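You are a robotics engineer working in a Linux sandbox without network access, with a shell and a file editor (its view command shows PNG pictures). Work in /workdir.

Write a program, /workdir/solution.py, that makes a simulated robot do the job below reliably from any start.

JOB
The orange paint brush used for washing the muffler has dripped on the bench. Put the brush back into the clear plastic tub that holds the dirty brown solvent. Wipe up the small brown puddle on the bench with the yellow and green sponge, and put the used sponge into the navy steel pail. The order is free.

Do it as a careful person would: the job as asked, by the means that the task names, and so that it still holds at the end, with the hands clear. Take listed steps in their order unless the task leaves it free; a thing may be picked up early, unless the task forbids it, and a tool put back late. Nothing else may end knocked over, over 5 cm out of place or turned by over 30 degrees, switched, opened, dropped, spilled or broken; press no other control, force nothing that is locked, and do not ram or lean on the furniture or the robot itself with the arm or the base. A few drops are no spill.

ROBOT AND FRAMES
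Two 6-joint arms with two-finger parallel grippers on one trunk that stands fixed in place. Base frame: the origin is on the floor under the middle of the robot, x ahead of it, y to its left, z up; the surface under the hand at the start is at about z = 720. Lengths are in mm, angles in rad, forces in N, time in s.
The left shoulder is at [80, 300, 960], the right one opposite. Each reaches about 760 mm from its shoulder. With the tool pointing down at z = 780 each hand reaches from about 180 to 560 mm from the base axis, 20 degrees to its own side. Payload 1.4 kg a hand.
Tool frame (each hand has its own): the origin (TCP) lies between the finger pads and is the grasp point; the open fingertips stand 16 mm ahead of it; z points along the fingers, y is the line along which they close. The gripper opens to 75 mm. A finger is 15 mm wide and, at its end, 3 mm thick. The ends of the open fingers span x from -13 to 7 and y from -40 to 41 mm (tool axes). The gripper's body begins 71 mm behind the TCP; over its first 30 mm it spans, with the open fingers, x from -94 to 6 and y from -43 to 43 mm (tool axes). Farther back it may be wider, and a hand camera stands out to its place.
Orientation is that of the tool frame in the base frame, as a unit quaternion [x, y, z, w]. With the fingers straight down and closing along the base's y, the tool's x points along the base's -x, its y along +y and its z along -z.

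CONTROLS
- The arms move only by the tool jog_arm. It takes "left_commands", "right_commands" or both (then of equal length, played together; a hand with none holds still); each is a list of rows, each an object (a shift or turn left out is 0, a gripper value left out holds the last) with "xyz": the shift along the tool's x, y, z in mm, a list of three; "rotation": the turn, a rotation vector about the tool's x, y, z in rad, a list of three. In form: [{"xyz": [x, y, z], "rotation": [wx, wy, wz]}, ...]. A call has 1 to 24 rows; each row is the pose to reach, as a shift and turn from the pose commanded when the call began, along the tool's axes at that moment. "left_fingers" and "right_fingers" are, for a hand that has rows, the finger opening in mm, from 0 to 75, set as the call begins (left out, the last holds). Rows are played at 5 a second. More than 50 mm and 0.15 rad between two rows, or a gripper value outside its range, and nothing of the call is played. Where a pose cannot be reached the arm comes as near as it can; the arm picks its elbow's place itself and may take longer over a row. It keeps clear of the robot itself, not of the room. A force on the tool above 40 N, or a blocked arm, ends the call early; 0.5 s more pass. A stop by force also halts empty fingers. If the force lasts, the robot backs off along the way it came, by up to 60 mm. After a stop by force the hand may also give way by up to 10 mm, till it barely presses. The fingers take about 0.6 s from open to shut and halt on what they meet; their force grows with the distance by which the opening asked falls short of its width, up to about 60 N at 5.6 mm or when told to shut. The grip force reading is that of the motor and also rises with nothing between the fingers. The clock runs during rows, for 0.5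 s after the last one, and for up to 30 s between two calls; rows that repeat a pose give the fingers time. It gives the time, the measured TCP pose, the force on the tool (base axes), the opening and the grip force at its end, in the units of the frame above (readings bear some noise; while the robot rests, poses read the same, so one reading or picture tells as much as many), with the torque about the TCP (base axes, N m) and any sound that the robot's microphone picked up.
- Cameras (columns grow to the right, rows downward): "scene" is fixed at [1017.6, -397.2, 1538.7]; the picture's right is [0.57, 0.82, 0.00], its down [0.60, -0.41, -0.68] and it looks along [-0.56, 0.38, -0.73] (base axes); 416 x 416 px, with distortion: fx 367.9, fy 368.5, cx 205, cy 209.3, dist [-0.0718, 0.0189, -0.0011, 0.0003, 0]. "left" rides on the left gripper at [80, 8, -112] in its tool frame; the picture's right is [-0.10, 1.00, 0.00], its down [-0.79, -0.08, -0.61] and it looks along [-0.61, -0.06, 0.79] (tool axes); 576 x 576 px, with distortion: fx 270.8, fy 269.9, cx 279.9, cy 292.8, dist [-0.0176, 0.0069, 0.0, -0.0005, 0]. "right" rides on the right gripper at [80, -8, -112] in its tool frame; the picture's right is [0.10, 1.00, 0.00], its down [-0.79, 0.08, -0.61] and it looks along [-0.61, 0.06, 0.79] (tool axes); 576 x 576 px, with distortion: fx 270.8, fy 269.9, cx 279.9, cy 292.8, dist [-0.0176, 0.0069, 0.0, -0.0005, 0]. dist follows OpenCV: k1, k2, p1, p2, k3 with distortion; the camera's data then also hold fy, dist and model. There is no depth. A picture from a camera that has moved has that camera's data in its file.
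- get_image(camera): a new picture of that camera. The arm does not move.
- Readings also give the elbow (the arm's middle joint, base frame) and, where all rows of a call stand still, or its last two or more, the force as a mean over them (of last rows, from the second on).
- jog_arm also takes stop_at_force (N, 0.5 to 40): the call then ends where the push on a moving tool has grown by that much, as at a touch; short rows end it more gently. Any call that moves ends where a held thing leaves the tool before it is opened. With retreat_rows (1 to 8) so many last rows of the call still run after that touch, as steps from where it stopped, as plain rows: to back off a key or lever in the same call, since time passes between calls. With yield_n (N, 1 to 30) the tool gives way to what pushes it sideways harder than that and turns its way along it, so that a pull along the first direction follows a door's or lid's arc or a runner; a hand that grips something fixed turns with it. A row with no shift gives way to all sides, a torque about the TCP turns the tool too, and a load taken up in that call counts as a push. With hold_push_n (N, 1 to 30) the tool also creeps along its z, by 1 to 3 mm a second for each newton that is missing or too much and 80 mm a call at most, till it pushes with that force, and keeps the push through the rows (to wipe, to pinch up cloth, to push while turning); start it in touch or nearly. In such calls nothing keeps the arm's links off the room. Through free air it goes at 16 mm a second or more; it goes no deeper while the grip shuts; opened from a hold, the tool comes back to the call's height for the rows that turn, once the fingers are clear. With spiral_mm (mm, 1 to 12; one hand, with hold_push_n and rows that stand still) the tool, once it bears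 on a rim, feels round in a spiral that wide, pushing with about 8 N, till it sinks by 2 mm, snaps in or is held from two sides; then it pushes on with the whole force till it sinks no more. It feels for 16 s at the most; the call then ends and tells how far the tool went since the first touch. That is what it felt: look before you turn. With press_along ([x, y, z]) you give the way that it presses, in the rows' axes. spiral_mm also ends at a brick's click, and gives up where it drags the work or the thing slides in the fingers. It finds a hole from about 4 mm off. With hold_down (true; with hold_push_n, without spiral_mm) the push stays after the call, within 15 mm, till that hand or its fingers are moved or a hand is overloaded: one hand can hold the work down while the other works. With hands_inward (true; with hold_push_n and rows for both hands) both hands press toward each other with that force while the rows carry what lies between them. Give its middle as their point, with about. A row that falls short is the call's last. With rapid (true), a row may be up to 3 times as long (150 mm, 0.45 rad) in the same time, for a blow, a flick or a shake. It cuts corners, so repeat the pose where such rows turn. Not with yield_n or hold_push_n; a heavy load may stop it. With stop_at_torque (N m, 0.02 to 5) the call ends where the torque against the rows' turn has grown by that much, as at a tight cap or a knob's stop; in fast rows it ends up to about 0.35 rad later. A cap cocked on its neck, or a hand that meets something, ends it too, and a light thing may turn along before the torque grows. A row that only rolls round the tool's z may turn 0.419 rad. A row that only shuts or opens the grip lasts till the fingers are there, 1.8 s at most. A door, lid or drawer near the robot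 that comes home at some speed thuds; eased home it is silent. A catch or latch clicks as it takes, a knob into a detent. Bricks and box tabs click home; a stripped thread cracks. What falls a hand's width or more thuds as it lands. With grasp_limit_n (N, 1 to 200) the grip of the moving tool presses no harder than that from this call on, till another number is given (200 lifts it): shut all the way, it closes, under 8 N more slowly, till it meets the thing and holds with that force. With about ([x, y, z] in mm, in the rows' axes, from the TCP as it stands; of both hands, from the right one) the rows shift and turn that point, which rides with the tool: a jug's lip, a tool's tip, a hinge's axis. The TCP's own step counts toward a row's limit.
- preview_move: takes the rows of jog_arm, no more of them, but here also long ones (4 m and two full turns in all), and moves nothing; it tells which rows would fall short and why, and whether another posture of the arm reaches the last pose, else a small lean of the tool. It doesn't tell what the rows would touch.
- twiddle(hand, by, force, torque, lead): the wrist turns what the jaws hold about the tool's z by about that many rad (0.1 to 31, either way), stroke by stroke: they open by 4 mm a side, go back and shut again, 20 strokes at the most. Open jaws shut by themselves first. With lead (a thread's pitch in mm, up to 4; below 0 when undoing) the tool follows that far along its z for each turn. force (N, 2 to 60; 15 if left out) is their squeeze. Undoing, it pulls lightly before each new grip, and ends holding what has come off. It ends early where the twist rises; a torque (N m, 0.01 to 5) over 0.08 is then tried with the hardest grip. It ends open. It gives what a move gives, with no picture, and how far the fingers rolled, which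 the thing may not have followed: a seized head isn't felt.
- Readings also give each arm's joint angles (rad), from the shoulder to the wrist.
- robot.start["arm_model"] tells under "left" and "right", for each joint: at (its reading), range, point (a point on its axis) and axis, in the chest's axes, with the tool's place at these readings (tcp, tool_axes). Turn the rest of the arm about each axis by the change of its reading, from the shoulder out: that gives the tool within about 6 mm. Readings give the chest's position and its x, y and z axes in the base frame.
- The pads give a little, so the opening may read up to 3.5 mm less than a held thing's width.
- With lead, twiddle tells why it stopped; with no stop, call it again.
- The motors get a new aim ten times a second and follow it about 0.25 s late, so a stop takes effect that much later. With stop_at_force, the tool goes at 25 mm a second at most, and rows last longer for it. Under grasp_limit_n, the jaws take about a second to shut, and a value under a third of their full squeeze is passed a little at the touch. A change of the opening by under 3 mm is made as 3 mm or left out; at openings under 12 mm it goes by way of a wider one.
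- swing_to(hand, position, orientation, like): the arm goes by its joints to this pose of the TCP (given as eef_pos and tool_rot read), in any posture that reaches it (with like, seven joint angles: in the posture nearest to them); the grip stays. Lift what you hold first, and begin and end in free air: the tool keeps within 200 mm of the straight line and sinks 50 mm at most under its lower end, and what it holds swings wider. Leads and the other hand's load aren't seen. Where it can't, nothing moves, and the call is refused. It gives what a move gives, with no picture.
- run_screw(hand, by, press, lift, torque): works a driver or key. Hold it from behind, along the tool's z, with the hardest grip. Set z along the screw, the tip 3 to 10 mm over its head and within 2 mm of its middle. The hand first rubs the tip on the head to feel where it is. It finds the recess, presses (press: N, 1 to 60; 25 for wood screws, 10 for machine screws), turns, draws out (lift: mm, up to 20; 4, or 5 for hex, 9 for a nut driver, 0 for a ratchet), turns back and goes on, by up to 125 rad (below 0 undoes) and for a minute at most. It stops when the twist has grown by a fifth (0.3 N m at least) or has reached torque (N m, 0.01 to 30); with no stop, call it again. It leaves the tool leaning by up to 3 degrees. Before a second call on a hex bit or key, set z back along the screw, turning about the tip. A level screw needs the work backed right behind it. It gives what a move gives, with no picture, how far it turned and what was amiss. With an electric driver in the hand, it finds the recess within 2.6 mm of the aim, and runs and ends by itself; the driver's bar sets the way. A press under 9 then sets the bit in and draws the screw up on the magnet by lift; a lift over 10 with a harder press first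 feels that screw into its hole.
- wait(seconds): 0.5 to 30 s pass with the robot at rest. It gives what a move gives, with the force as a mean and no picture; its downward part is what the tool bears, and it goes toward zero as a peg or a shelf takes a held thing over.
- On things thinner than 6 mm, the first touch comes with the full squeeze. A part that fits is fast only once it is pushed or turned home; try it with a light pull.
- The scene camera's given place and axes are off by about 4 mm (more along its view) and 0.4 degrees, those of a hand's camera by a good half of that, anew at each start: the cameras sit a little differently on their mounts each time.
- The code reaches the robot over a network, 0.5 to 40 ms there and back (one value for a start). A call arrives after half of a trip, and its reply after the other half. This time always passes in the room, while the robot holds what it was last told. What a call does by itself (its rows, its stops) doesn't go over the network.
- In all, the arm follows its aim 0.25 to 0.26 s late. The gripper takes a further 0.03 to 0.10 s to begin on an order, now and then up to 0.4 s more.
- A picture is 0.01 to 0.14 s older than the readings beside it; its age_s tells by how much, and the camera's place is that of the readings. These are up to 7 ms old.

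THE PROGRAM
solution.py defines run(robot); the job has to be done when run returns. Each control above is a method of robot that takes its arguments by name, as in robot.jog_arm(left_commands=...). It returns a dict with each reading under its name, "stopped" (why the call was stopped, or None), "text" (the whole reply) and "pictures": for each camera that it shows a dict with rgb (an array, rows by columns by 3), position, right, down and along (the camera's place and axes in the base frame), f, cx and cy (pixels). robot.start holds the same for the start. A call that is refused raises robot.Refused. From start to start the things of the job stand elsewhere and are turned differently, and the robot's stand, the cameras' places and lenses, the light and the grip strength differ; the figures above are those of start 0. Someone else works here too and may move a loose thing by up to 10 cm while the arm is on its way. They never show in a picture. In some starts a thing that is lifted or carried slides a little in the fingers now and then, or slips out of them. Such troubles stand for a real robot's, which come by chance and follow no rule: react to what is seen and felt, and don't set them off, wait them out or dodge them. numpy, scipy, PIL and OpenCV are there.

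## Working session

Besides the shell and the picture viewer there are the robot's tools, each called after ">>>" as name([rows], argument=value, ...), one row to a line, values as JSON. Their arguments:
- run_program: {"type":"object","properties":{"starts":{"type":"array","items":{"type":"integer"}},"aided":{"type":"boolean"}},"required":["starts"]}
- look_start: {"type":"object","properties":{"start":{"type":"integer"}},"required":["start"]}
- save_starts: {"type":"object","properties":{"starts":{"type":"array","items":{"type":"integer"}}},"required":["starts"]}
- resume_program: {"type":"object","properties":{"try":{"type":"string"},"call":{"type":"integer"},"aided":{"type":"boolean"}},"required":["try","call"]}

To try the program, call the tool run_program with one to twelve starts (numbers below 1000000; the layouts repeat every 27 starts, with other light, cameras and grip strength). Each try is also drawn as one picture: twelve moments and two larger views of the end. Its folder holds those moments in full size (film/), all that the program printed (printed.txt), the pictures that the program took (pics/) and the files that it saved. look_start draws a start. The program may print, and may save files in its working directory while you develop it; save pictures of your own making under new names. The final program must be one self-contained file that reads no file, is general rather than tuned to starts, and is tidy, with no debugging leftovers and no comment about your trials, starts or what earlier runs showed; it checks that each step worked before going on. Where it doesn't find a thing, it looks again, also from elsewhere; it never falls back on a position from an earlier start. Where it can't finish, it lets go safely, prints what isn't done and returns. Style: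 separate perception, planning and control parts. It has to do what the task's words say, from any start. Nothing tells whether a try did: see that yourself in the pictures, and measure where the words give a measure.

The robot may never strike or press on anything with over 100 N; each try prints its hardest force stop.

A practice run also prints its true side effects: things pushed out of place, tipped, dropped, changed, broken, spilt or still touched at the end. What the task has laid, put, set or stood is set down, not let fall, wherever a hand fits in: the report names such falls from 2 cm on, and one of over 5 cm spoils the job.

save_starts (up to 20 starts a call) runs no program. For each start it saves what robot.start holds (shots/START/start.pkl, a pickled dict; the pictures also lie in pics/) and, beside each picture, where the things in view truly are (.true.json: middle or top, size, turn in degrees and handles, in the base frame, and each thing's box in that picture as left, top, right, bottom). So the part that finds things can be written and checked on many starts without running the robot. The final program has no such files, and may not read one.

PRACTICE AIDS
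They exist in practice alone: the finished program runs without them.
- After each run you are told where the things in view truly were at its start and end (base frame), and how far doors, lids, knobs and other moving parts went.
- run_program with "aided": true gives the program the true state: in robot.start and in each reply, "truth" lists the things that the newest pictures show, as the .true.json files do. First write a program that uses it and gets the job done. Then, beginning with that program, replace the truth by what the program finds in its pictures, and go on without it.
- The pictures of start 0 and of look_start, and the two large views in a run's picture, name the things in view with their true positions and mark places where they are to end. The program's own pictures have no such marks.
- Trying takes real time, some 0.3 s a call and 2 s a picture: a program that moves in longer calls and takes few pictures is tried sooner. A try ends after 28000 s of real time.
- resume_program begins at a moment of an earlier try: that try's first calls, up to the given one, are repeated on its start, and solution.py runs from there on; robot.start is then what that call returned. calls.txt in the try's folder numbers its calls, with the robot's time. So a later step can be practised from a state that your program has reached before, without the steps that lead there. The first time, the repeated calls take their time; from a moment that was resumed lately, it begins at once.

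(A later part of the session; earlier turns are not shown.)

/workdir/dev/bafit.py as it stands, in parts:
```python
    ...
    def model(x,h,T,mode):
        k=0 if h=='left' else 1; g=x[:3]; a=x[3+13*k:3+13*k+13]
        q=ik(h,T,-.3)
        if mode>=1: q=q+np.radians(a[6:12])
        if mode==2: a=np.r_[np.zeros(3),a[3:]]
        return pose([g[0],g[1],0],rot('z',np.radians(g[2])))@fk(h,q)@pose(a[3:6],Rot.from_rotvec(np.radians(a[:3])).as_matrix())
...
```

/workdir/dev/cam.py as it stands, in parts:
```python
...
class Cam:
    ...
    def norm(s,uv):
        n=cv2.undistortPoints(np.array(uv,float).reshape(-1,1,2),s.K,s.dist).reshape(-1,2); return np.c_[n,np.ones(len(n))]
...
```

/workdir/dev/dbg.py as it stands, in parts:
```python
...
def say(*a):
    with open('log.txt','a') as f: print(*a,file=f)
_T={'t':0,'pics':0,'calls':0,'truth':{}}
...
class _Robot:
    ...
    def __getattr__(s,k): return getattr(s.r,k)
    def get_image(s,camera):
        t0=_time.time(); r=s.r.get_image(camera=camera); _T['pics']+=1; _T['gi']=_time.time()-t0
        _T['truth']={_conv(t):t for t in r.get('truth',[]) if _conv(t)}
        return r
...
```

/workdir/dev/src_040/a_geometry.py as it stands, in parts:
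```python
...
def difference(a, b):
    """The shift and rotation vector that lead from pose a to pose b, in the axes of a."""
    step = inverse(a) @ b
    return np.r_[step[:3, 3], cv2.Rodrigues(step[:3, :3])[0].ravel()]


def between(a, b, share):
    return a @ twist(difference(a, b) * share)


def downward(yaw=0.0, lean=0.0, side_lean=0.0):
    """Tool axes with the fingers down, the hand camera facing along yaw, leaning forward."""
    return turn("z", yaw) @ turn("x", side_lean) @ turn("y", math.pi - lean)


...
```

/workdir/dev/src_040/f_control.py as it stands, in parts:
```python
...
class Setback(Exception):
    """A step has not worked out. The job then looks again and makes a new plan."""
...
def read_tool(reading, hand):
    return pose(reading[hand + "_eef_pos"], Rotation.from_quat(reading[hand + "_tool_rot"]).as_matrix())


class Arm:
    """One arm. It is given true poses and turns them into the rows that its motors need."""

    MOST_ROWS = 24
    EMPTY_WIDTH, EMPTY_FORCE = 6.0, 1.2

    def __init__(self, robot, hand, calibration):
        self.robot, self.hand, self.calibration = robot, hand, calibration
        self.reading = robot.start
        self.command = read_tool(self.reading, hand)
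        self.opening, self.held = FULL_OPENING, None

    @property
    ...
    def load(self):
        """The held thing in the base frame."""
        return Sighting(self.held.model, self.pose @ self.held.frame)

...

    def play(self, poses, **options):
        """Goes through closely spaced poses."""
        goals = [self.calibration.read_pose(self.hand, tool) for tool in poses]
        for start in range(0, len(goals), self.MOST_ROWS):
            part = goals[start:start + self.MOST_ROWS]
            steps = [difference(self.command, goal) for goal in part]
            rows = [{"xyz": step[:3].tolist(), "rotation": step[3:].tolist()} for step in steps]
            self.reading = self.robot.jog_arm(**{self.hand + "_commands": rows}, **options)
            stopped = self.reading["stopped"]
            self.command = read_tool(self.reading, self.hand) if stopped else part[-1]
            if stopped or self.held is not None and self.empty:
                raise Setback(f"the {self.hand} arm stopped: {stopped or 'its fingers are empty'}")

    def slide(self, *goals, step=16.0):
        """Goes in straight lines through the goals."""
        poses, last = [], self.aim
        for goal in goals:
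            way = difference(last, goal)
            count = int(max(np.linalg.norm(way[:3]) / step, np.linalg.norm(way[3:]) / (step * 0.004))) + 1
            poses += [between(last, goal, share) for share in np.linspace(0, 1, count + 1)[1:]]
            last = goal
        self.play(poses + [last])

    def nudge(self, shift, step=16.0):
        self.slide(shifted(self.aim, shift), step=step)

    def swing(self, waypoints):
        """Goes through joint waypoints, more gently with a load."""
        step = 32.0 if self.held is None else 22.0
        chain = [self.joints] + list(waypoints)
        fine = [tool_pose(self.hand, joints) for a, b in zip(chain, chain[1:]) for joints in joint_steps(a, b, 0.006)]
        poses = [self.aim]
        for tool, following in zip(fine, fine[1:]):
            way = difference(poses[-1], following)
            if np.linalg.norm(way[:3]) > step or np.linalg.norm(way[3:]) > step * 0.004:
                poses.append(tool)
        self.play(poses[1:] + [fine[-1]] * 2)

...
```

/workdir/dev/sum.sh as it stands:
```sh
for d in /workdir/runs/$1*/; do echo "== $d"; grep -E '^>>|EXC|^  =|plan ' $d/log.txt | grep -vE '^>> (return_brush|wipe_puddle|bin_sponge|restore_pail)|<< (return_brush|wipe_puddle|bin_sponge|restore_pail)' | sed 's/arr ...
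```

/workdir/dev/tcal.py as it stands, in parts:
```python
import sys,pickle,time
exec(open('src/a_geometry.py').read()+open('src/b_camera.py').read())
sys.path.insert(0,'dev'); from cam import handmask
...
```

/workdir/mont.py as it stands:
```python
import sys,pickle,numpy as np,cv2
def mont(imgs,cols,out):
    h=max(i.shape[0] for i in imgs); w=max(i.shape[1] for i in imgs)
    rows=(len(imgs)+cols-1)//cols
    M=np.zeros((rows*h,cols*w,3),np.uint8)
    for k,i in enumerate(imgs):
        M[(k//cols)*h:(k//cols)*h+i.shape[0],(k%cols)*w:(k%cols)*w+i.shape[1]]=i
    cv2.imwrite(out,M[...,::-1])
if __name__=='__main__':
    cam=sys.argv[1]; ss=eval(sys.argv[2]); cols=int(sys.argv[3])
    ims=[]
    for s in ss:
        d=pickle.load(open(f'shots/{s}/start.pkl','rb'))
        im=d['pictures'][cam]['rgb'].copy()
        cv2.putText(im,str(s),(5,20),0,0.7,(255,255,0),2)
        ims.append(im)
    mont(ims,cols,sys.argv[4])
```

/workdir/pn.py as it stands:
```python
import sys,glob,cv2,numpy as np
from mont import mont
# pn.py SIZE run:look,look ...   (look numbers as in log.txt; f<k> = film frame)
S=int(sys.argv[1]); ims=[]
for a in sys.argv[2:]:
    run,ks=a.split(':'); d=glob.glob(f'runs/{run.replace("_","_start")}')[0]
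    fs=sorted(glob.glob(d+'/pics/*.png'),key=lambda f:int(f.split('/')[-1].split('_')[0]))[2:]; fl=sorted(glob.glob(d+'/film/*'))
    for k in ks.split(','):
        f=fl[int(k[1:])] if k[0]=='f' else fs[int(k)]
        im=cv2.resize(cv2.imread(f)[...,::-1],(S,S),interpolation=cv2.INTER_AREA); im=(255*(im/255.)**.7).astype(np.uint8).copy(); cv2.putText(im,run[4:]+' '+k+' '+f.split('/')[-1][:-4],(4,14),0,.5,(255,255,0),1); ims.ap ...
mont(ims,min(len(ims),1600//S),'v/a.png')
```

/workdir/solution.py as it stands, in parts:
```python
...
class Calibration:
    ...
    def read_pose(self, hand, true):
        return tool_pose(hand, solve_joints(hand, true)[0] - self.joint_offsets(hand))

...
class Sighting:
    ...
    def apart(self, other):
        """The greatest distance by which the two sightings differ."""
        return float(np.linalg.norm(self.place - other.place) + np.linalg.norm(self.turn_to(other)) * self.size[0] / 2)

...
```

>>> run_program(starts=[54012,54013,54014,54015,54016,54017,54018,54019,54020,54021,54022,54023])

```text
start 54012: the program ran to its end; ended at 286 s after 186 calls; force stops 0; side effects: none; picture: runs/042_start54012/film.png
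truly, at the start (base frame, mm): orange paint brush middle [422.0, -129.0, 726.0], turned -107.0 degrees; clear plastic tub middle [392.0, 266.0, 749.0], turned -17.0 degrees; sponge middle [525.0, 222.0, 736.0]; navy steel pail middle [688.0, -73.0, 795.0], turned -8.0 degrees; chrome heat shield middle [725.0, 285.0, 728.0], turned -76.0 degrees; exhaust paint lid middle [725.0, 155.0, 722.0], turned -90.0 degrees
truly, at the end (base frame, mm): orange paint brush middle [386.0, 247.0, 760.0], turned 73.0 degrees; clear plastic tub middle [392.0, 266.0, 749.0], turned -18.0 degrees; sponge middle [640.0, -112.0, 740.0]; navy steel pail middle [663.0, -123.0, 795.0], turned -15.0 degrees
t286 real851 pics59 [('the pail has moved', 1)]

start 54013: the program ran to its end; ended at 325 s after 226 calls; force stops 0; side effects: none; picture: runs/042_start54013/film.png
truly, at the start (base frame, mm): orange paint brush middle [427.0, -370.0, 726.0], turned 125.0 degrees; clear plastic tub middle [482.0, 181.0, 749.0], turned -19.0 degrees; sponge middle [620.0, 121.0, 736.0]; navy steel pail middle [662.0, -205.0, 795.0], turned -20.0 degrees; chrome heat shield middle [725.0, 185.0, 728.0], turned -76.0 degrees; exhaust paint lid middle [725.0, 55.0, 722.0], turned -90.0 degrees
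truly, at the end (base frame, mm): orange paint brush middle [473.0, 159.0, 761.0], turned 72.0 degrees; clear plastic tub middle [482.0, 181.0, 749.0], turned -19.0 degrees; sponge middle [635.0, -193.0, 740.0]; navy steel pail middle [657.0, -202.0, 795.0], turned -24.0 degrees
t325 real935 pics71

start 54014: the program ran to its end; ended at 370 s after 232 calls; force stops 0; side effects: none; picture: runs/042_start54014/film.png
truly, at the start (base frame, mm): orange paint brush middle [411.0, -120.0, 726.0], turned 163.0 degrees; clear plastic tub middle [535.0, 270.0, 749.0], turned -99.0 degrees; sponge middle [635.0, 114.0, 736.0]; navy steel pail middle [661.0, -108.0, 795.0], turned 76.0 degrees; chrome heat shield middle [725.0, 285.0, 728.0], turned -76.0 degrees; exhaust paint lid middle [725.0, 155.0, 722.0], turned -90.0 degrees
truly, at the end (base frame, mm): orange paint brush middle [512.0, 275.0, 761.0], turned -10.0 degrees; clear plastic tub middle [535.0, 270.0, 749.0], turned -99.0 degrees; sponge middle [641.0, -89.0, 740.0]; navy steel pail middle [656.0, -107.0, 795.0], turned 73.0 degrees
t370 real940 pics70 [('the left arm stopped: stopped in row 4 (left hand): the held thing lef', 1), ('the left arm stopped: stopped in row 5 (left hand): the held thing lef', 1)]

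start 54015: the program ran to its end; ended at 323 s after 221 calls; force stops 0; side effects: none; picture: runs/042_start54015/film.png
truly, at the start (base frame, mm): orange paint brush middle [472.0, -306.0, 726.0], turned 148.0 degrees; clear plastic tub middle [475.0, 232.0, 749.0], turned 143.0 degrees; sponge middle [623.0, 127.0, 736.0]; navy steel pail middle [729.0, -107.0, 795.0], turned 29.0 degrees; chrome heat shield middle [775.0, 235.0, 728.0], turned -76.0 degrees
truly, at the end (base frame, mm): orange paint brush middle [461.0, 213.0, 761.0], turned 53.0 degrees; clear plastic tub middle [475.0, 232.0, 749.0], turned 143.0 degrees; sponge middle [694.0, -99.0, 740.0]; navy steel pail middle [720.0, -104.0, 795.0], turned 27.0 degrees
t323 real963 pics68

start 54016: the program ran to its end; ended at 225 s after 157 calls; force stops 0; side effects: none; picture: runs/042_start54016/film.png
truly, at the start (base frame, mm): orange paint brush middle [305.0, -137.0, 726.0], turned -91.0 degrees; clear plastic tub middle [353.0, 209.0, 749.0], turned 116.0 degrees; sponge middle [546.0, 131.0, 736.0]; navy steel pail middle [544.0, -184.0, 795.0], turned -173.0 degrees; chrome heat shield middle [675.0, 235.0, 728.0], turned -76.0 degrees; exhaust paint lid middle [675.0, 105.0, 722.0], turned -90.0 degrees; steel parts tray middle [810.0, 245.0, 734.0], turned -88.0 degrees
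truly, at the end (base frame, mm): orange paint brush middle [333.0, 200.0, 761.0], turned 28.0 degrees; clear plastic tub middle [353.0, 209.0, 749.0], turned 116.0 degrees; sponge middle [527.0, -166.0, 740.0]; navy steel pail middle [544.0, -184.0, 795.0], turned -173.0 degrees; chrome heat shield middle [675.0, 235.0, 728.0], turned -76.0 degrees
t225 real739 pics51

start 54017: the program ran to its end; ended at 355 s after 226 calls; force stops 0; side effects: none; picture: runs/042_start54017/film.png
truly, at the start (base frame, mm): orange paint brush middle [540.0, -145.0, 726.0], turned 82.0 degrees; clear plastic tub middle [386.0, 206.0, 749.0], turned 85.0 degrees; sponge middle [582.0, 138.0, 736.0]; navy steel pail middle [699.0, -118.0, 795.0], turned -101.0 degrees; chrome heat shield middle [725.0, 235.0, 728.0], turned -76.0 degrees; exhaust paint lid middle [725.0, 105.0, 722.0], turned -90.0 degrees
truly, at the end (base frame, mm): orange paint brush middle [365.0, 206.0, 760.0], turned -4.0 degrees; clear plastic tub middle [386.0, 206.0, 749.0], turned 85.0 degrees; sponge middle [680.0, -96.0, 740.0]; navy steel pail middle [691.0, -116.0, 795.0], turned -108.0 degrees
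t355 real1006 pics65

start 54018: the program ran to its end; ended at 270 s after 175 calls; force stops 0; side effects: none; picture: runs/042_start54018/film.png
truly, at the start (base frame, mm): orange paint brush middle [395.0, -214.0, 726.0], turned -47.0 degrees; clear plastic tub middle [400.0, 287.0, 749.0], turned 139.0 degrees; sponge middle [578.0, 111.0, 736.0]; navy steel pail middle [672.0, -157.0, 795.0], turned 90.0 degrees; chrome heat shield middle [675.0, 285.0, 728.0], turned -76.0 degrees; exhaust paint lid middle [675.0, 155.0, 722.0], turned -90.0 degrees; copper exhaust gasket middle [750.0, 100.0, 722.0], turned -90.0 degrees; steel parts tray middle [810.0, 295.0, 734.0], turned -88.0 degrees
truly, at the end (base frame, mm): orange paint brush middle [386.0, 271.0, 760.0], turned 49.0 degrees; clear plastic tub middle [400.0, 287.0, 749.0], turned 139.0 degrees; sponge middle [625.0, -86.0, 740.0]; navy steel pail middle [643.0, -101.0, 795.0], turned 98.0 degrees; chrome heat shield middle [675.0, 285.0, 728.0], turned -76.0 degrees; exhaust paint lid middle [675.0, 155.0, 722.0], turned -90.0 degrees
t270 real772 pics52 [('the left arm stopped: stopped in row 5 (left hand): the held thing lef', 2), ('the left arm stopped: stopped in row 7 (left hand): the held thing lef', 1), ('the pail has moved', 1)]

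start 54019: the program ran to its end; ended at 250 s after 168 calls; force stops 0; side effects: none; picture: runs/042_start54019/film.png
truly, at the start (base frame, mm): orange paint brush middle [392.0, -150.0, 726.0], turned 37.0 degrees; clear plastic tub middle [428.0, 193.0, 749.0], turned 84.0 degrees; sponge middle [627.0, 71.0, 736.0]; navy steel pail middle [653.0, -173.0, 795.0], turned 61.0 degrees; chrome heat shield middle [725.0, 235.0, 728.0], turned -76.0 degrees; exhaust paint lid middle [725.0, 105.0, 722.0], turned -90.0 degrees
truly, at the end (base frame, mm): orange paint brush middle [407.0, 193.0, 760.0], turned -5.0 degrees; clear plastic tub middle [428.0, 193.0, 749.0], turned 84.0 degrees; sponge middle [625.0, -169.0, 740.0]; navy steel pail middle [648.0, -173.0, 795.0], turned 68.0 degrees
t250 real708 pics52

start 54020: the program ran to its end; ended at 299 s after 186 calls; force stops 0; side effects: none; picture: runs/042_start54020/film.png
truly, at the start (base frame, mm): orange paint brush middle [377.0, -312.0, 726.0], turned 104.0 degrees; clear plastic tub middle [396.0, 187.0, 749.0], turned -31.0 degrees; sponge middle [591.0, 80.0, 736.0]; navy steel pail middle [686.0, -225.0, 795.0], turned -124.0 degrees; chrome heat shield middle [725.0, 185.0, 728.0], turned -76.0 degrees; exhaust paint lid middle [725.0, 55.0, 722.0], turned -90.0 degrees
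truly, at the end (base frame, mm): orange paint brush middle [383.0, 175.0, 760.0], turned 61.0 degrees; clear plastic tub middle [396.0, 187.0, 749.0], turned -31.0 degrees; sponge middle [672.0, -208.0, 740.0]; navy steel pail middle [691.0, -225.0, 795.0], turned -115.0 degrees
t299 real823 pics56

start 54021: the program ran to its end; ended at 399 s after 243 calls; force stops 0; side effects: none; picture: runs/042_start54021/film.png
truly, at the start (base frame, mm): orange paint brush middle [489.0, -264.0, 726.0], turned -137.0 degrees; clear plastic tub middle [514.0, 218.0, 749.0], turned 71.0 degrees; sponge middle [625.0, 4.0, 736.0]; navy steel pail middle [716.0, -202.0, 795.0], turned -129.0 degrees; chrome heat shield middle [725.0, 185.0, 728.0], turned -76.0 degrees; exhaust paint lid middle [725.0, 55.0, 722.0], turned -90.0 degrees
truly, at the end (base frame, mm): orange paint brush middle [497.0, 225.0, 760.0], turned -19.0 degrees; clear plastic tub middle [514.0, 218.0, 749.0], turned 71.0 degrees; sponge middle [706.0, -173.0, 740.0]; navy steel pail middle [715.0, -196.0, 795.0], turned -137.0 degrees
t400 real1122 pics63 [('the right arm stopped: stopped in row 7 (right hand): the held thing l', 1)]

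start 54022: the program ran to its end; ended at 292 s after 183 calls; force stops 0; side effects: none; picture: runs/042_start54022/film.png
truly, at the start (base frame, mm): orange paint brush middle [373.0, -66.0, 726.0], turned -109.0 degrees; clear plastic tub middle [450.0, 243.0, 749.0], turned 166.0 degrees; sponge middle [618.0, 262.0, 736.0]; navy steel pail middle [674.0, -144.0, 795.0], turned -2.0 degrees; chrome heat shield middle [725.0, 285.0, 728.0], turned -76.0 degrees; exhaust paint lid middle [725.0, 155.0, 722.0], turned -90.0 degrees
truly, at the end (base frame, mm): orange paint brush middle [447.0, 230.0, 759.0], turned 74.0 degrees; clear plastic tub middle [450.0, 243.0, 749.0], turned 166.0 degrees; sponge middle [646.0, -146.0, 740.0]; navy steel pail middle [669.0, -151.0, 795.0], turned 3.0 degrees
t292 real877 pics50

start 54023: the program ran to its end; ended at 348 s after 205 calls; force stops 0; side effects: none; picture: runs/042_start54023/film.png
truly, at the start (base frame, mm): orange paint brush middle [471.0, -197.0, 726.0], turned 57.0 degrees; clear plastic tub middle [482.0, 211.0, 749.0], turned -65.0 degrees; sponge middle [679.0, 8.0, 736.0]; navy steel pail middle [766.0, -256.0, 795.0], turned -80.0 degrees; chrome heat shield middle [775.0, 185.0, 728.0], turned -76.0 degrees
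truly, at the end (base frame, mm): orange paint brush middle [464.0, 205.0, 760.0], turned 26.0 degrees; clear plastic tub middle [482.0, 211.0, 749.0], turned -65.0 degrees; sponge middle [739.0, -239.0, 740.0]; navy steel pail middle [753.0, -257.0, 795.0], turned -74.0 degrees
t348 real906 pics61 [('the right arm stopped: stopped in row 5 (right hand): the held thing l', 1)]
```

```bash
cd /workdir; ./dev/sum.sh 042 2800 | grep -A1 -E '54012|54014|54018|54021|54023'; grep -h 'left the tool; the commanded pose is now the measured one $' runs/042_*/log.txt | cut -c1-200;  grep -h 'puddle_remains' runs/042_*/log.txt | tr '\n' ' '; python3 pn.py 400 $(for i in 12 13 14 15 16 17 18 19 20 21 22 23; do echo 042_540$i:f11; done)
```

```text
== /workdir/runs/042_start54012/
>> survey t0; = find_puddle 1797, [487.4, 78. ], [ 90., 104.];>> take brush t24; plan brush left, [ 434.4, -110.1, 733.4], lean 30, cost 3.0; = drift [-1.5 -2.1];>> lean_brush t46; plan tub left, [381.7, 218.7, 785.5], lean 5, cost 0.0; plan tub left, [389. , 221.8, 779.3], lean 9, cost 0.0; = drift [-0.6 0.3]; = find_anyhow [397.4 242.4 764.4] y72 a0.99 s1.00 e3.4, pitch -19, None;>> take sponge t75; plan sponge left, [536.6, 211.1, 747. ], lean 0, cost 0.0; = drift [-0.3 -0.2]; = wiping 1797 share 1.00 [96, 96];>> wipe t94; = puddle_remains 0;>> lay t154;>> move_pail t173; plan pail right, [ 643. , -101.8, 852.3], lean 40, cost 0.0;<< move_pail EXC Setback the pail has moved;>> move_pail t184; plan pail right, [ 606.5, -152.1, 854.4], lean 30, cost 0.0; = drift [-0.6 -2.1];>> take sponge t202; plan sponge right, [402.5, -26. , 748. ], lean 0, cost 0.0; = drift [-3. 1.7];>> lower_sponge t220; plan pail right, [ 499.8, -137.6, 926.7], lean 7, cost 8.3; = drift [-1. 0.8]; = sponge_in_pail True;>> move_pail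 t262; plan pail right, [ 408.5, -207.6, 803. ], lean 50, cost 0.0; = drift [-1.7 -0.2];>> clear_hands t282;
--
== /workdir/runs/042_start54014/
>> survey t0; = find_puddle 1753, [489.2, 78.8], [ 90., 102.];>> take brush t24; plan brush right, [ 422.8, -127.2, 737. ], lean 0, cost 0.0; = drift [-0.6 -0.6];>> lay t40;>> take brush t57; plan brush left, [402.1, 16.1, 735. ], lean 20, cost 2.0; = drift [-0.8 -0.7];>> lean_brush t77; plan tub left, [505.7, 267.8, 782.1], lean 10, cost 0.0;<< lean_brush EXC Setback the left arm stopped: stopped in row 4 left hand: the held thing left the tool; the commanded pose is now the measured one;>> take brush t84; plan brush left, [409.1, 37.5, 735. ], lean 20, cost 2.0; = drift [-0.7 -0.1];>> lean_brush t98; plan tub left, [507.2, 269.8, 779.9], lean 0, cost 0.0;<< lean_brush EXC Setback the left arm stopped: stopped in row 5 left hand: the held thing left the tool; the commanded pose is now the measured one;>> take brush t105; plan brush left, [427., 84., 735.], lean 20, cost 2.0; plan brush left, [424.6, 77.2, 735. ], lean 20, cost 2.0; = drift [-2.7 1.2];>> lean_brush t120; plan tub left, [503.5, 265.4, 779.9], lean 0, cost 0.0; plan tub left, [505. , 266.7, 778.9], lean 4, cost 0.0; = drift [1.8 0.4]; = find_anyhow [520.3 263.9 763.8] y-11 a0.99 s1.00 e2.4, pitch -19, None;>> drag_sponge t143; plan sponge left, [647.5, 94.7, 765.2], lean 25, cost 0.0; = drift [ 0.7 -0.6];>> take sponge t167; plan sponge left, [540.4, 135.9, 747. ], lean 0, cost 0.0; = drift [-0.9 -0.6]; = wiping 1753 share 1.00 [96, 96];>> wipe t189; = puddle_remains 0;>> lay t234;>> move_pail t255; plan pail right, [ 605.6, -137.6, 854.4], lean 30, cost 0.0; = drift [ 0.4 -1.9];>> take sponge t280; plan sponge right, [402.5, -24.1, 748.2], lean 5, cost 0.5; = drift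 [-0.9 1.5];>> lower_sponge t299; plan pail right, [ 490. , -125.5, 923.3], lean 7, cost 7.5; = drift [-0.8 0.7]; = sponge_in_pail True;>> move_pail t344; plan pail right, [ 402.2, -189.9, 803. ], lean 50, cost 0.0; = drift [-1. -0.6];>> clear_hands t365;
--
== /workdir/runs/042_start54018/
>> survey t0; = find_puddle 1644, [433.5, 84.5], [86., 98.];>> take brush t24; plan brush left, [ 381.4, -196.1, 733.4], lean 30, cost 3.0; = drift [-0.8 -1.3];>> lean_brush t45; plan tub left, [373.5, 258.6, 781.6], lean 7, cost 0.0; plan tub left, [378.7, 266.5, 775.9], lean 11, cost 0.0; = drift [ 0.3 -0.4]; = find_anyhow [390.5 277.3 765.3] y50 a0.99 s1.00 e3.1, pitch -18, None;>> take sponge t72; plan sponge left, [578.2, 122.2, 744.2], lean 25, cost 2.5; = drift [-0. 4.1];<< take EXC Setback the left arm stopped: stopped in row 7 left hand: the held thing left the tool; the commanded pose is now the measured one; = wiping 1644 share 1.00 [96, 80];>> wipe t89;<< wipe EXC Setback the left arm stopped: stopped in row 5 left hand: the held thing left the tool; the commanded pose is now the measured one; = puddle_remains 16; = wiping 16 share 1.00 [64];>> wipe t115;<< wipe EXC Setback the left arm stopped: stopped in row 5 left hand: the held thing left the tool; the commanded pose is now the measured one; = puddle_remains 0;>> lay t140;>> move_pail t158; plan pail right, [ 612.9, -171.1, 854.4], lean 30, cost 0.0;<< move_pail EXC Setback the pail has moved;>> move_pail t170; plan pail right, [ 589.1, -115.2, 854.4], lean 30, cost 0.0; = drift [-0.2 -0.1];>> take sponge t188; plan sponge right, [361.1, -55.1, 748. ], lean 0, cost 0.0; = drift [-0.4 0.1];>> lower_sponge t205; plan pail right, [ 486.3, -106.2, 927.4], lean 7, cost 7.2; = drift [-1. 0.7]; = sponge_in_pail True;>> move_pail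 t245; plan pail right, [ 402.3, -180.7, 803. ], lean 50, cost 0.0; = drift [-0.2 -2. ];>> clear_hands t265;
--
== /workdir/runs/042_start54021/
>> survey t0; = find_puddle 1598, [478.9, -18.2], [86., 96.];>> take brush t24; plan brush right, [ 489.3, -264.8, 736.7], lean 5, cost 0.5; plan brush right, [ 429.3, -273.5, 737. ], lean 0, cost 0.0; plan brush right, [ 403.8, -279.5, 737. ], lean 0, cost 0.0; = drift [-1. -1.];<< take EXC Setback the right arm stopped: stopped in row 7 right hand: the held thing left the tool; the commanded pose is now the measured one;>> take brush t50; plan brush right, [ 382. , -251.2, 737. ], lean 0, cost 0.0; = drift [-1.8 -0.9];>> lay t63;>> take brush t76; plan brush left, [398.1, 21.5, 735. ], lean 20, cost 2.0; = drift [-0.4 -1.4];>> lean_brush t94; plan tub left, [478.2, 227.4, 780.1], lean 0, cost 0.0; = drift [0.4 0.6]; = find_anyhow [497. 219.4 762.4] y-20 a0.99 s1.00 e2.5, pitch -18, None;>> drag_sponge t116; plan sponge left, [626.4, -9.5, 764.4], lean 30, cost 0.0; = drift [-0.8 -0.8];>> take sponge t145; plan sponge left, [517. , 41.8, 747.2], lean 5, cost 0.5; = drift [-0.7 1.1]; = wiping 1598 share 0.98 [64, 56, 48, 40, 32];>> wipe t159; = puddle_remains 0;>> lay t273;>> move_pail t292; plan pail right, [ 648.4, -216.6, 853.4], lean 35, cost 0.0; = drift [ 0.9 -0. ];>> take sponge t318; plan sponge right, [369. , -25.8, 748. ], lean 0, cost 0.0; = drift [-1.6 1.1];>> lower_sponge t335; plan pail right, [ 523.3, -190.2, 927.8], lean 12, cost 6.4; = drift [ 0.9 -1.6]; = sponge_in_pail True;>> move_pail t373; plan pail right, [ 425.5, -244.7, 803. ], lean 50, cost 0.0; = drift [-1.2 -0.2];>> clear_hands t395;
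--
== /workdir/runs/042_start54023/
>> survey t0; = find_puddle 1587, [528.6, -17.5], [86., 94.];>> take brush t23; plan brush right, [ 461.6, -212.3, 737. ], lean 0, cost 0.0; plan brush right, [ 457.7, -142.3, 737. ], lean 0, cost 0.0; = drift [-0.2 1.8];>> lay t46;>> take brush t57; plan brush left, [437.9, -49. , 736.7], lean 5, cost 0.5; = drift [-1.2 1. ];>> lean_brush t76; plan tub left, [446.9, 194.7, 775.2], lean 15, cost 0.0; = drift [-1.6 2. ]; = find_anyhow [461.2 199.9 760.1] y26 a0.99 s1.00 e2.9, pitch -20, None;>> drag_sponge t96; plan sponge right, [679.6, -0.6, 761.2], lean 45, cost 0.0; = drift [-0.5 0.9];>> take sponge t148; plan sponge left, [566.2, -3.3, 741.3], lean 40, cost 4.0; = drift [-1.3 -1.2]; = wiping 1587 share 1.00 [88, 80];>> wipe t169; = puddle_remains 0;>> lay t214;>> move_pail t233; plan pail right, [ 715.5, -257.3, 850. ], lean 50, cost 0.0; = drift [-0.3 -0.7];>> take sponge t261; plan sponge right, [443.4, -88.8, 748. ], lean 0, cost 0.0; = drift [-0.6 1. ];<< take EXC Setback the right arm stopped: stopped in row 5 right hand: the held thing left the tool; the commanded pose is now the measured one;>> lower_sponge t281; plan pail right, [ 528.8, -224.2, 926.4], lean 12, cost 7.2; = drift [ 0.5 -1.5]; = sponge_in_pail True;>> move_pail t321; plan pail right, [ 430.1, -273.8, 803. ], lean 50, cost 0.0; = drift [-2.6 -0.3];>> clear_hands t342;
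    l t79.7 close_in>close_in>travel>swing n5 R3.1 pos [428.   52.1 795.6] err [0. 0. 0.] F [1.0, 0.3, -0.7] w 0.0 g 45.5 stopped in row 4 (left hand): the held thing left the tool; the commanded pose
    l t99.9 close_in>close_in>travel>swing n6 R4.1 pos [446.2  86.8 807.7] err [0. 0. 0.] F [-0.4, -0.4, -0.4] w 0.0 g 45.6 stopped in row 5 (left hand): the held thing left the tool; the commanded po
    l t87.5 __exit__>lowered>nudge>slide n7 R10.1 pos [569.5 130.2 775.7] err [0. 0. 0.] F [-0.4, -0.6, 0.2] w 39.1 g 6.3 stopped in row 7 (left hand): the held thing left the tool; the commanded pose
    l t107.7 __exit__>lowered>nudge>slide n7 R8.6 pos [436.8  39.6 765.5] err [0. 0. 0.] F [0.3, 0.0, 0.6] w 39.1 g 6.3 stopped in row 5 (left hand): the held thing left the tool; the commanded pose i
    l t130.8 __exit__>lowered>nudge>slide n7 R5.9 pos [376.6  53.4 763.1] err [0. 0. 0.] F [-0.5, -0.3, 0.2] w 39.1 g 6.7 stopped in row 5 (left hand): the held thing left the tool; the commanded pose
    r t44.6 __exit__>lowered>nudge>slide n7 R3.9 pos [ 394.1 -280.9  774.1] err [0. 0. 0.] F [-1.6, 0.2, -2.1] w 0.0 g 0.0 stopped in row 7 (right hand): the held thing left the tool; the commanded po
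    r t280.1 __exit__>lowered>nudge>slide n6 R7.1 pos [438.7 -93.4 771.8] err [0. 0. 0.] F [0.5, 0.1, 0.5] w 39.7 g 4.8 stopped in row 5 (right hand): the held thing left the tool; the commanded pose 
  = puddle_remains 0   = puddle_remains 0   = puddle_remains 0   = puddle_remains 0   = puddle_remains 0   = puddle_remains 0   = puddle_remains 16   = puddle_remains 0   = puddle_remains 0   = puddle_remains 0   = puddle_remains 0   = puddle_remains 0   = puddle_remains 0 
```

View /workdir/v/a.png

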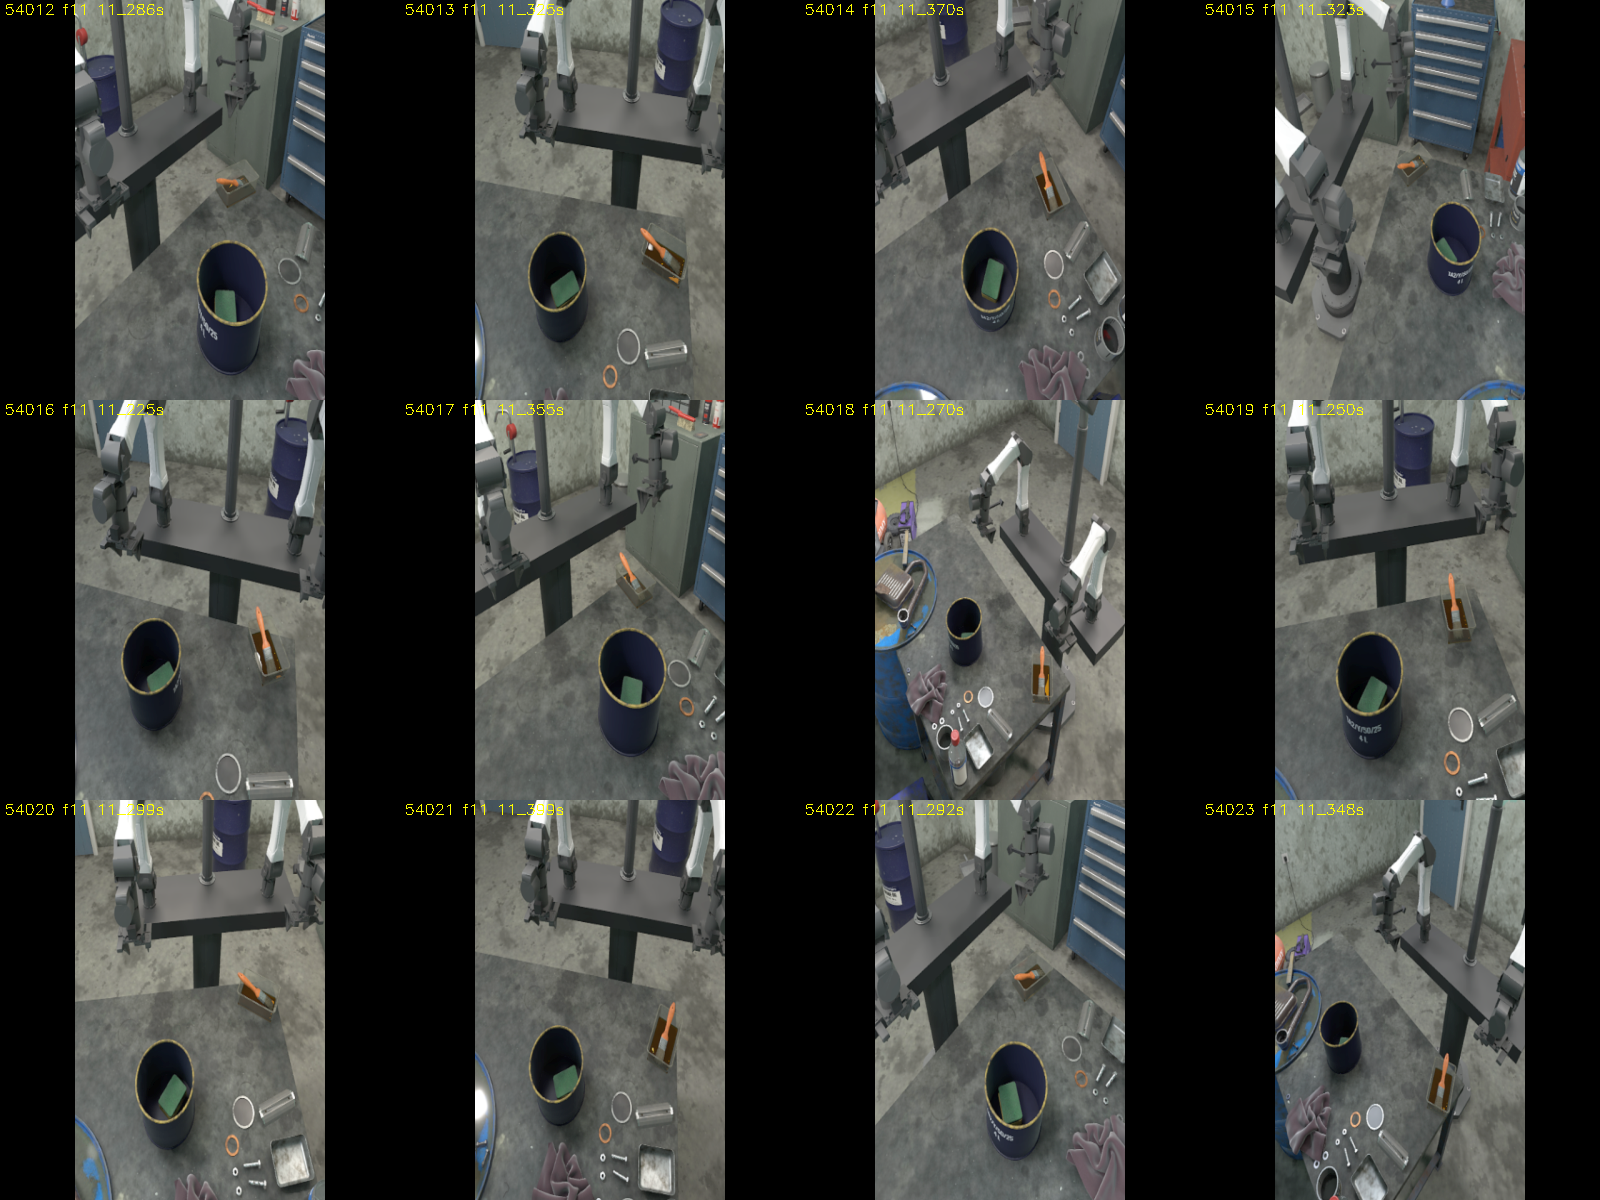

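```bash
cd /workdir && python3 - <<'EOF'
p='src/f_control.py'; s=open(p).read()
old=s[s.index('    def play(self, poses, **options):'):s.index('    def nudge(self')]
new='''    def play(self, poses, **options):
        """Goes through closely spaced poses, and on from a stop for a slip while the fingers still feel their load."""
        resumes = self.MOST_RESUMES
        while poses:
            part, poses = poses[:self.MOST_ROWS], poses[self.MOST_ROWS:]
            goals = [self.calibration.read_pose(self.hand, tool) for tool in part]
            steps = [difference(self.command, goal) for goal in goals]
            rows = [{"xyz": step[:3].tolist(), "rotation": step[3:].tolist()} for step in steps]
            self.reading = self.robot.jog_arm(**{self.hand + "_commands": rows}, **options)
            stopped = self.reading["stopped"]
            self.command = read_tool(self.reading, self.hand) if stopped else goals[-1]
            if self.held is not None and self.empty:
                raise Setback(f"the {self.held.model.name} has slipped out of the fingers")
            if stopped:
                if self.held is None or "held thing" not in stopped or resumes == 0:
                    raise Setback(f"the {self.hand} arm stopped: {stopped}")
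                nearest = int(np.argmin([span(self.aim, tool) for tool in part]))
                poses, resumes = straight(self.aim, part[nearest], 16.0) + part[nearest:] + poses, resumes - 1

    def slide(self, *goals, step=16.0):
        """Goes in straight lines through the goals."""
        chain = [self.aim, *goals]
        self.play([tool for a, b in zip(chain, chain[1:]) for tool in straight(a, b, step)] + chain[-1:])

'''
s=s.replace(old,new)
s=s.replace('''    MOST_ROWS = 24
''','''    MOST_ROWS, MOST_RESUMES = 24, 3
''')
old='''            way = difference(poses[-1], following)
            if np.linalg.norm(way[:3]) > step or np.linalg.norm(way[3:]) > step * 0.004:
'''
assert old in s
s=s.replace(old,'''            if span(poses[-1], following) > step:
''')
open(p,'w').write(s)
p='src/a_geometry.py'; s=open(p).read()
old='''def downward(yaw'''
new='''def span(a, b):
    """How far two poses are apart: their distance, or the arc of their turn at a radius of 250 mm if that is more."""
    way = difference(a, b)
    return max(np.linalg.norm(way[:3]), 250.0 * np.linalg.norm(way[3:]))


def straight(a, b, step):
    """The poses after a on the straight way to b, no more than a step apart."""
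    return [between(a, b, share) for share in np.linspace(0, 1, int(span(a, b) / step) + 2)[1:]]


def downward(yaw'''
s=s.replace(old,new,1); open(p,'w').write(s)
p='dev/dbg.py'; s=open(p).read()
s=s.replace('''    def get_image(s,camera):''','''    def jog_arm(s,**k):
        r=s.r.jog_arm(**k)
        if r['stopped']:
            h='left' if 'left_commands' in k else 'right'; say('  STOP',r['stopped'][:80],'t',r['time'],'w',r[h+'_width'],'g',r[h+'_grip_force']); _T.setdefault('sb',[]).append('STOP w%.0f'%r[h+'_width'])
        return r
    def get_image(s,camera):''')
open(p,'w').write(s)
EOF
./build.sh a-h; python3 dev/unused.py solution.py; awk 'length>120' solution.py; grep -n 'stopped' dev/fake.py | head; ./dev/fk.sh 108 161 /tmp/fk.txt; grep -vc ' ok ' /tmp/fk.txt; grep -v ' ok ' /tmp/fk.txt; wc -l /tmp/fk.txt
```

```text
unused arg edged colours
unused arg support frame
long [] lines 2236
0
54 /tmp/fk.txt
```

```bash
cd /workdir && ls && cat build.sh && wc -l src/* solution.py && cat dev/sum.sh && cat dev/dbg.py
```

```text
build.sh
dev
fk
mont.py
pics
pm.py
pn.py
runs
shots
solution.py
src
start0
tabl.py
v
#!/bin/bash
cd /workdir; cat $(ls src/*.py | grep -E "src/[$1]_") "${@:2}" > solution.py
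   179 src/a_geometry.py
   248 src/b_camera.py
   441 src/c_things.py
   203 src/d_shapes.py
   473 src/e_tasks.py
   224 src/f_control.py
   257 src/g_skills.py
   211 src/h_job.py
  2236 solution.py
  4472 total
for d in /workdir/runs/$1*/; do echo "== $d"; grep -E '^>>|EXC|^  =|plan ' $d/log.txt | grep -vE '^>> (return_brush|wipe_puddle|bin_sponge|restore_pail)|<< (return_brush|wipe_puddle|bin_sponge|restore_pail)' | sed 's/array//g; s/, {.name.*//; s/  */ /g; s/[()'"'"']//g; s/ [0-9.]*s$//' | tr '\n' ';' | cut -c1-${2:-2500}; echo; done


import pickle,traceback,time as _time
np.set_printoptions(precision=1,suppress=True,linewidth=250)
def say(*a):
    with open('log.txt','a') as f: print(*a,file=f)
_T={'t':0,'pics':0,'calls':0,'truth':{}}
def _conv(t):
    n=t['name']
    for k in ('sponge','brush','tub','pail'):
        if k in n: return k
_play=Arm.play
def play(A,poses,**o):
    t0=_time.time()
    try: _play(A,poses,**o)
    finally:
        r=A.reading;h=A.hand; _T['t']=r.get('time',0)
        who=[f.name for f in traceback.extract_stack()[-5:-1]]
        say('   ',h[0],'t%.1f'%r.get('time',0),'>'.join(who),'n%d'%len(poses),'R%.1f'%(_time.time()-t0),'pos',A.pose[:3,3],'err',A.pose[:3,3]-A.aim[:3,3],'F',r[h+'_wrist_force'],'w',r[h+'_width'],'g',r[h+'_grip_force'],(r['stopped'] or '')[:150],[l for l in r['text'].split('\n') if not l.startswith(('time:','left_','right_','chest','stopped','truth')) and 'joints allow' not in l] or '')
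Arm.play=play
class _Robot:
    def __init__(s,r): s.r=r
    def __getattr__(s,k): return getattr(s.r,k)
    def jog_arm(s,**k):
        r=s.r.jog_arm(**k)
        if r['stopped']:
            h='left' if 'left_commands' in k else 'right'; say('  STOP',r['stopped'][:80],'t',r['time'],'w',r[h+'_width'],'g',r[h+'_grip_force']); _T.setdefault('sb',[]).append('STOP w%.0f'%r[h+'_width'])
        return r
    def get_image(s,camera):
        t0=_time.time(); r=s.r.get_image(camera=camera); _T['pics']+=1; _T['gi']=_time.time()-t0
        _T['truth']={_conv(t):t for t in r.get('truth',[]) if _conv(t)}
        return r
def _d(s): return '%s y%.0f a%.2f s%.2f e%.1f'%(s.place,np.degrees(yaw_of(s.frame)),s.agree,s.seen,s.error)
_look=Lookout.look
def look(L,camera):
    if _T['pics']>170: raise RuntimeError('CAP')
    t0=_time.time(); v=_look(L,camera); T=_T['truth']; A=L.arms.get(camera)
    say('  LOOK',_T['pics'],camera,'R%.1f/%.1f'%(_T['gi'],_time.time()-t0),' | '.join(n+' '+_d(s)+(' d%s'%(s.place[:2]-T[n]['centre'][:2]) if n in T else '') for n,s in v.found.items()))
    if A is not None and A.held is not None:
        n=A.held.model.name; f=A.held.frame
        say('      held',n,f[:3,3],'pitch %.1f'%np.degrees(np.arcsin(f[2,0])),'load',A.load.place,'truth',{k:x for k,x in T.get(n,{}).items() if k in('centre','yaw','tilt','size')})
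    v.truth=T
    return v
Lookout.look=look
def _trace(C,names):
    for n in names:
        def w(f,n=n):
            def g(*a,**k):
                say('>>',n,*[x for x in a[1:] if isinstance(x,str)],'t%.0f'%_T['t'])
                try: r=f(*a,**k)
                except Exception as e:
                    say('<<',n,'EXC',type(e).__name__,e)
                    if C is Job: _T.setdefault('sb',[]).append(str(e)[:70])
                    raise
                if C is Job: say('<<',n,r)
                return r
            return g
        setattr(C,n,w(getattr(C,n)))
_trace(Job,['survey','return_brush','wipe_puddle','bin_sponge','restore_pail','clear_hands'])
_trace(Worker,['take','lay','drag_sponge','wipe','lean_brush','move_pail','lower_sponge'])
def _res(name,fmt):
    f=globals()[name]
    def g(*a,**k):
        r=f(*a,**k); say('  =',name,fmt(r,*a)); return r
    globals()[name]=g
_res('find_anyhow',lambda r,*a:r and (_d(r),'pitch %.0f'%np.degrees(np.arcsin(r.frame[2,0])),_T['truth'].get(a[0])))
_res('puddle_remains',lambda r,*a:None if r is None else len(r))
_res('find_puddle',lambda r,*a:None if r is None else (len(r),r.mean(0),np.ptp(r,axis=0)))
_res('sponge_in_pail',lambda r,*a:r)
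_wp=WipingPlan.__init__
def _wi(P,*a):
    _wp(P,*a)
    if traceback.extract_stack()[-2].name=="wipe_puddle": say("  = wiping",len(a[3]),"share %.2f"%P.share,[round(np.linalg.norm((m.tool-m.path[0])[:3,3])) for m in P.strokes])
WipingPlan.__init__=_wi
_ci=Worker.close_in
def close_in(W,name,plan):
    def p():
        t=_time.time(); m=plan(); say('  plan',name,m and (m.hand,m.tool[:3,3],'lean %.0f'%np.degrees(np.arccos(min(1,-m.tool[2,2]))),'cost %.1f'%m.cost),'%.1fs'%(_time.time()-t)); return m
    r=_ci(W,name,p); say('  = drift',W.lookout.drift(r[0].hand)[:2]); return r
Worker.close_in=close_in
_run=run
def run(robot):
    t=_time.time(); J=[]; _init=Job.__init__
    def init(s,r): J.append(s); _init(s,r)
    Job.__init__=init
    try: _run(_Robot(robot))
    finally:
        print('t%.0f real%.0f pics%d'%(_T['t'],_time.time()-t,_T['pics']),sorted({x:_T.get('sb',[]).count(x) for x in _T.get('sb',[])}.items()) or '')
        V=J[0].lookout.views
        pickle.dump([dict(camera=v.camera,pose=v.pose,given=v.given,lens=v.lens,distortion=v.distortion,focal=v.focal,joints=v.joints,open=np.packbits(v.open),truth=getattr(v,'truth',{}),found={n:s.frame for n,s in v.found.items()}) for v in V],open('views.pkl','wb'))
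```

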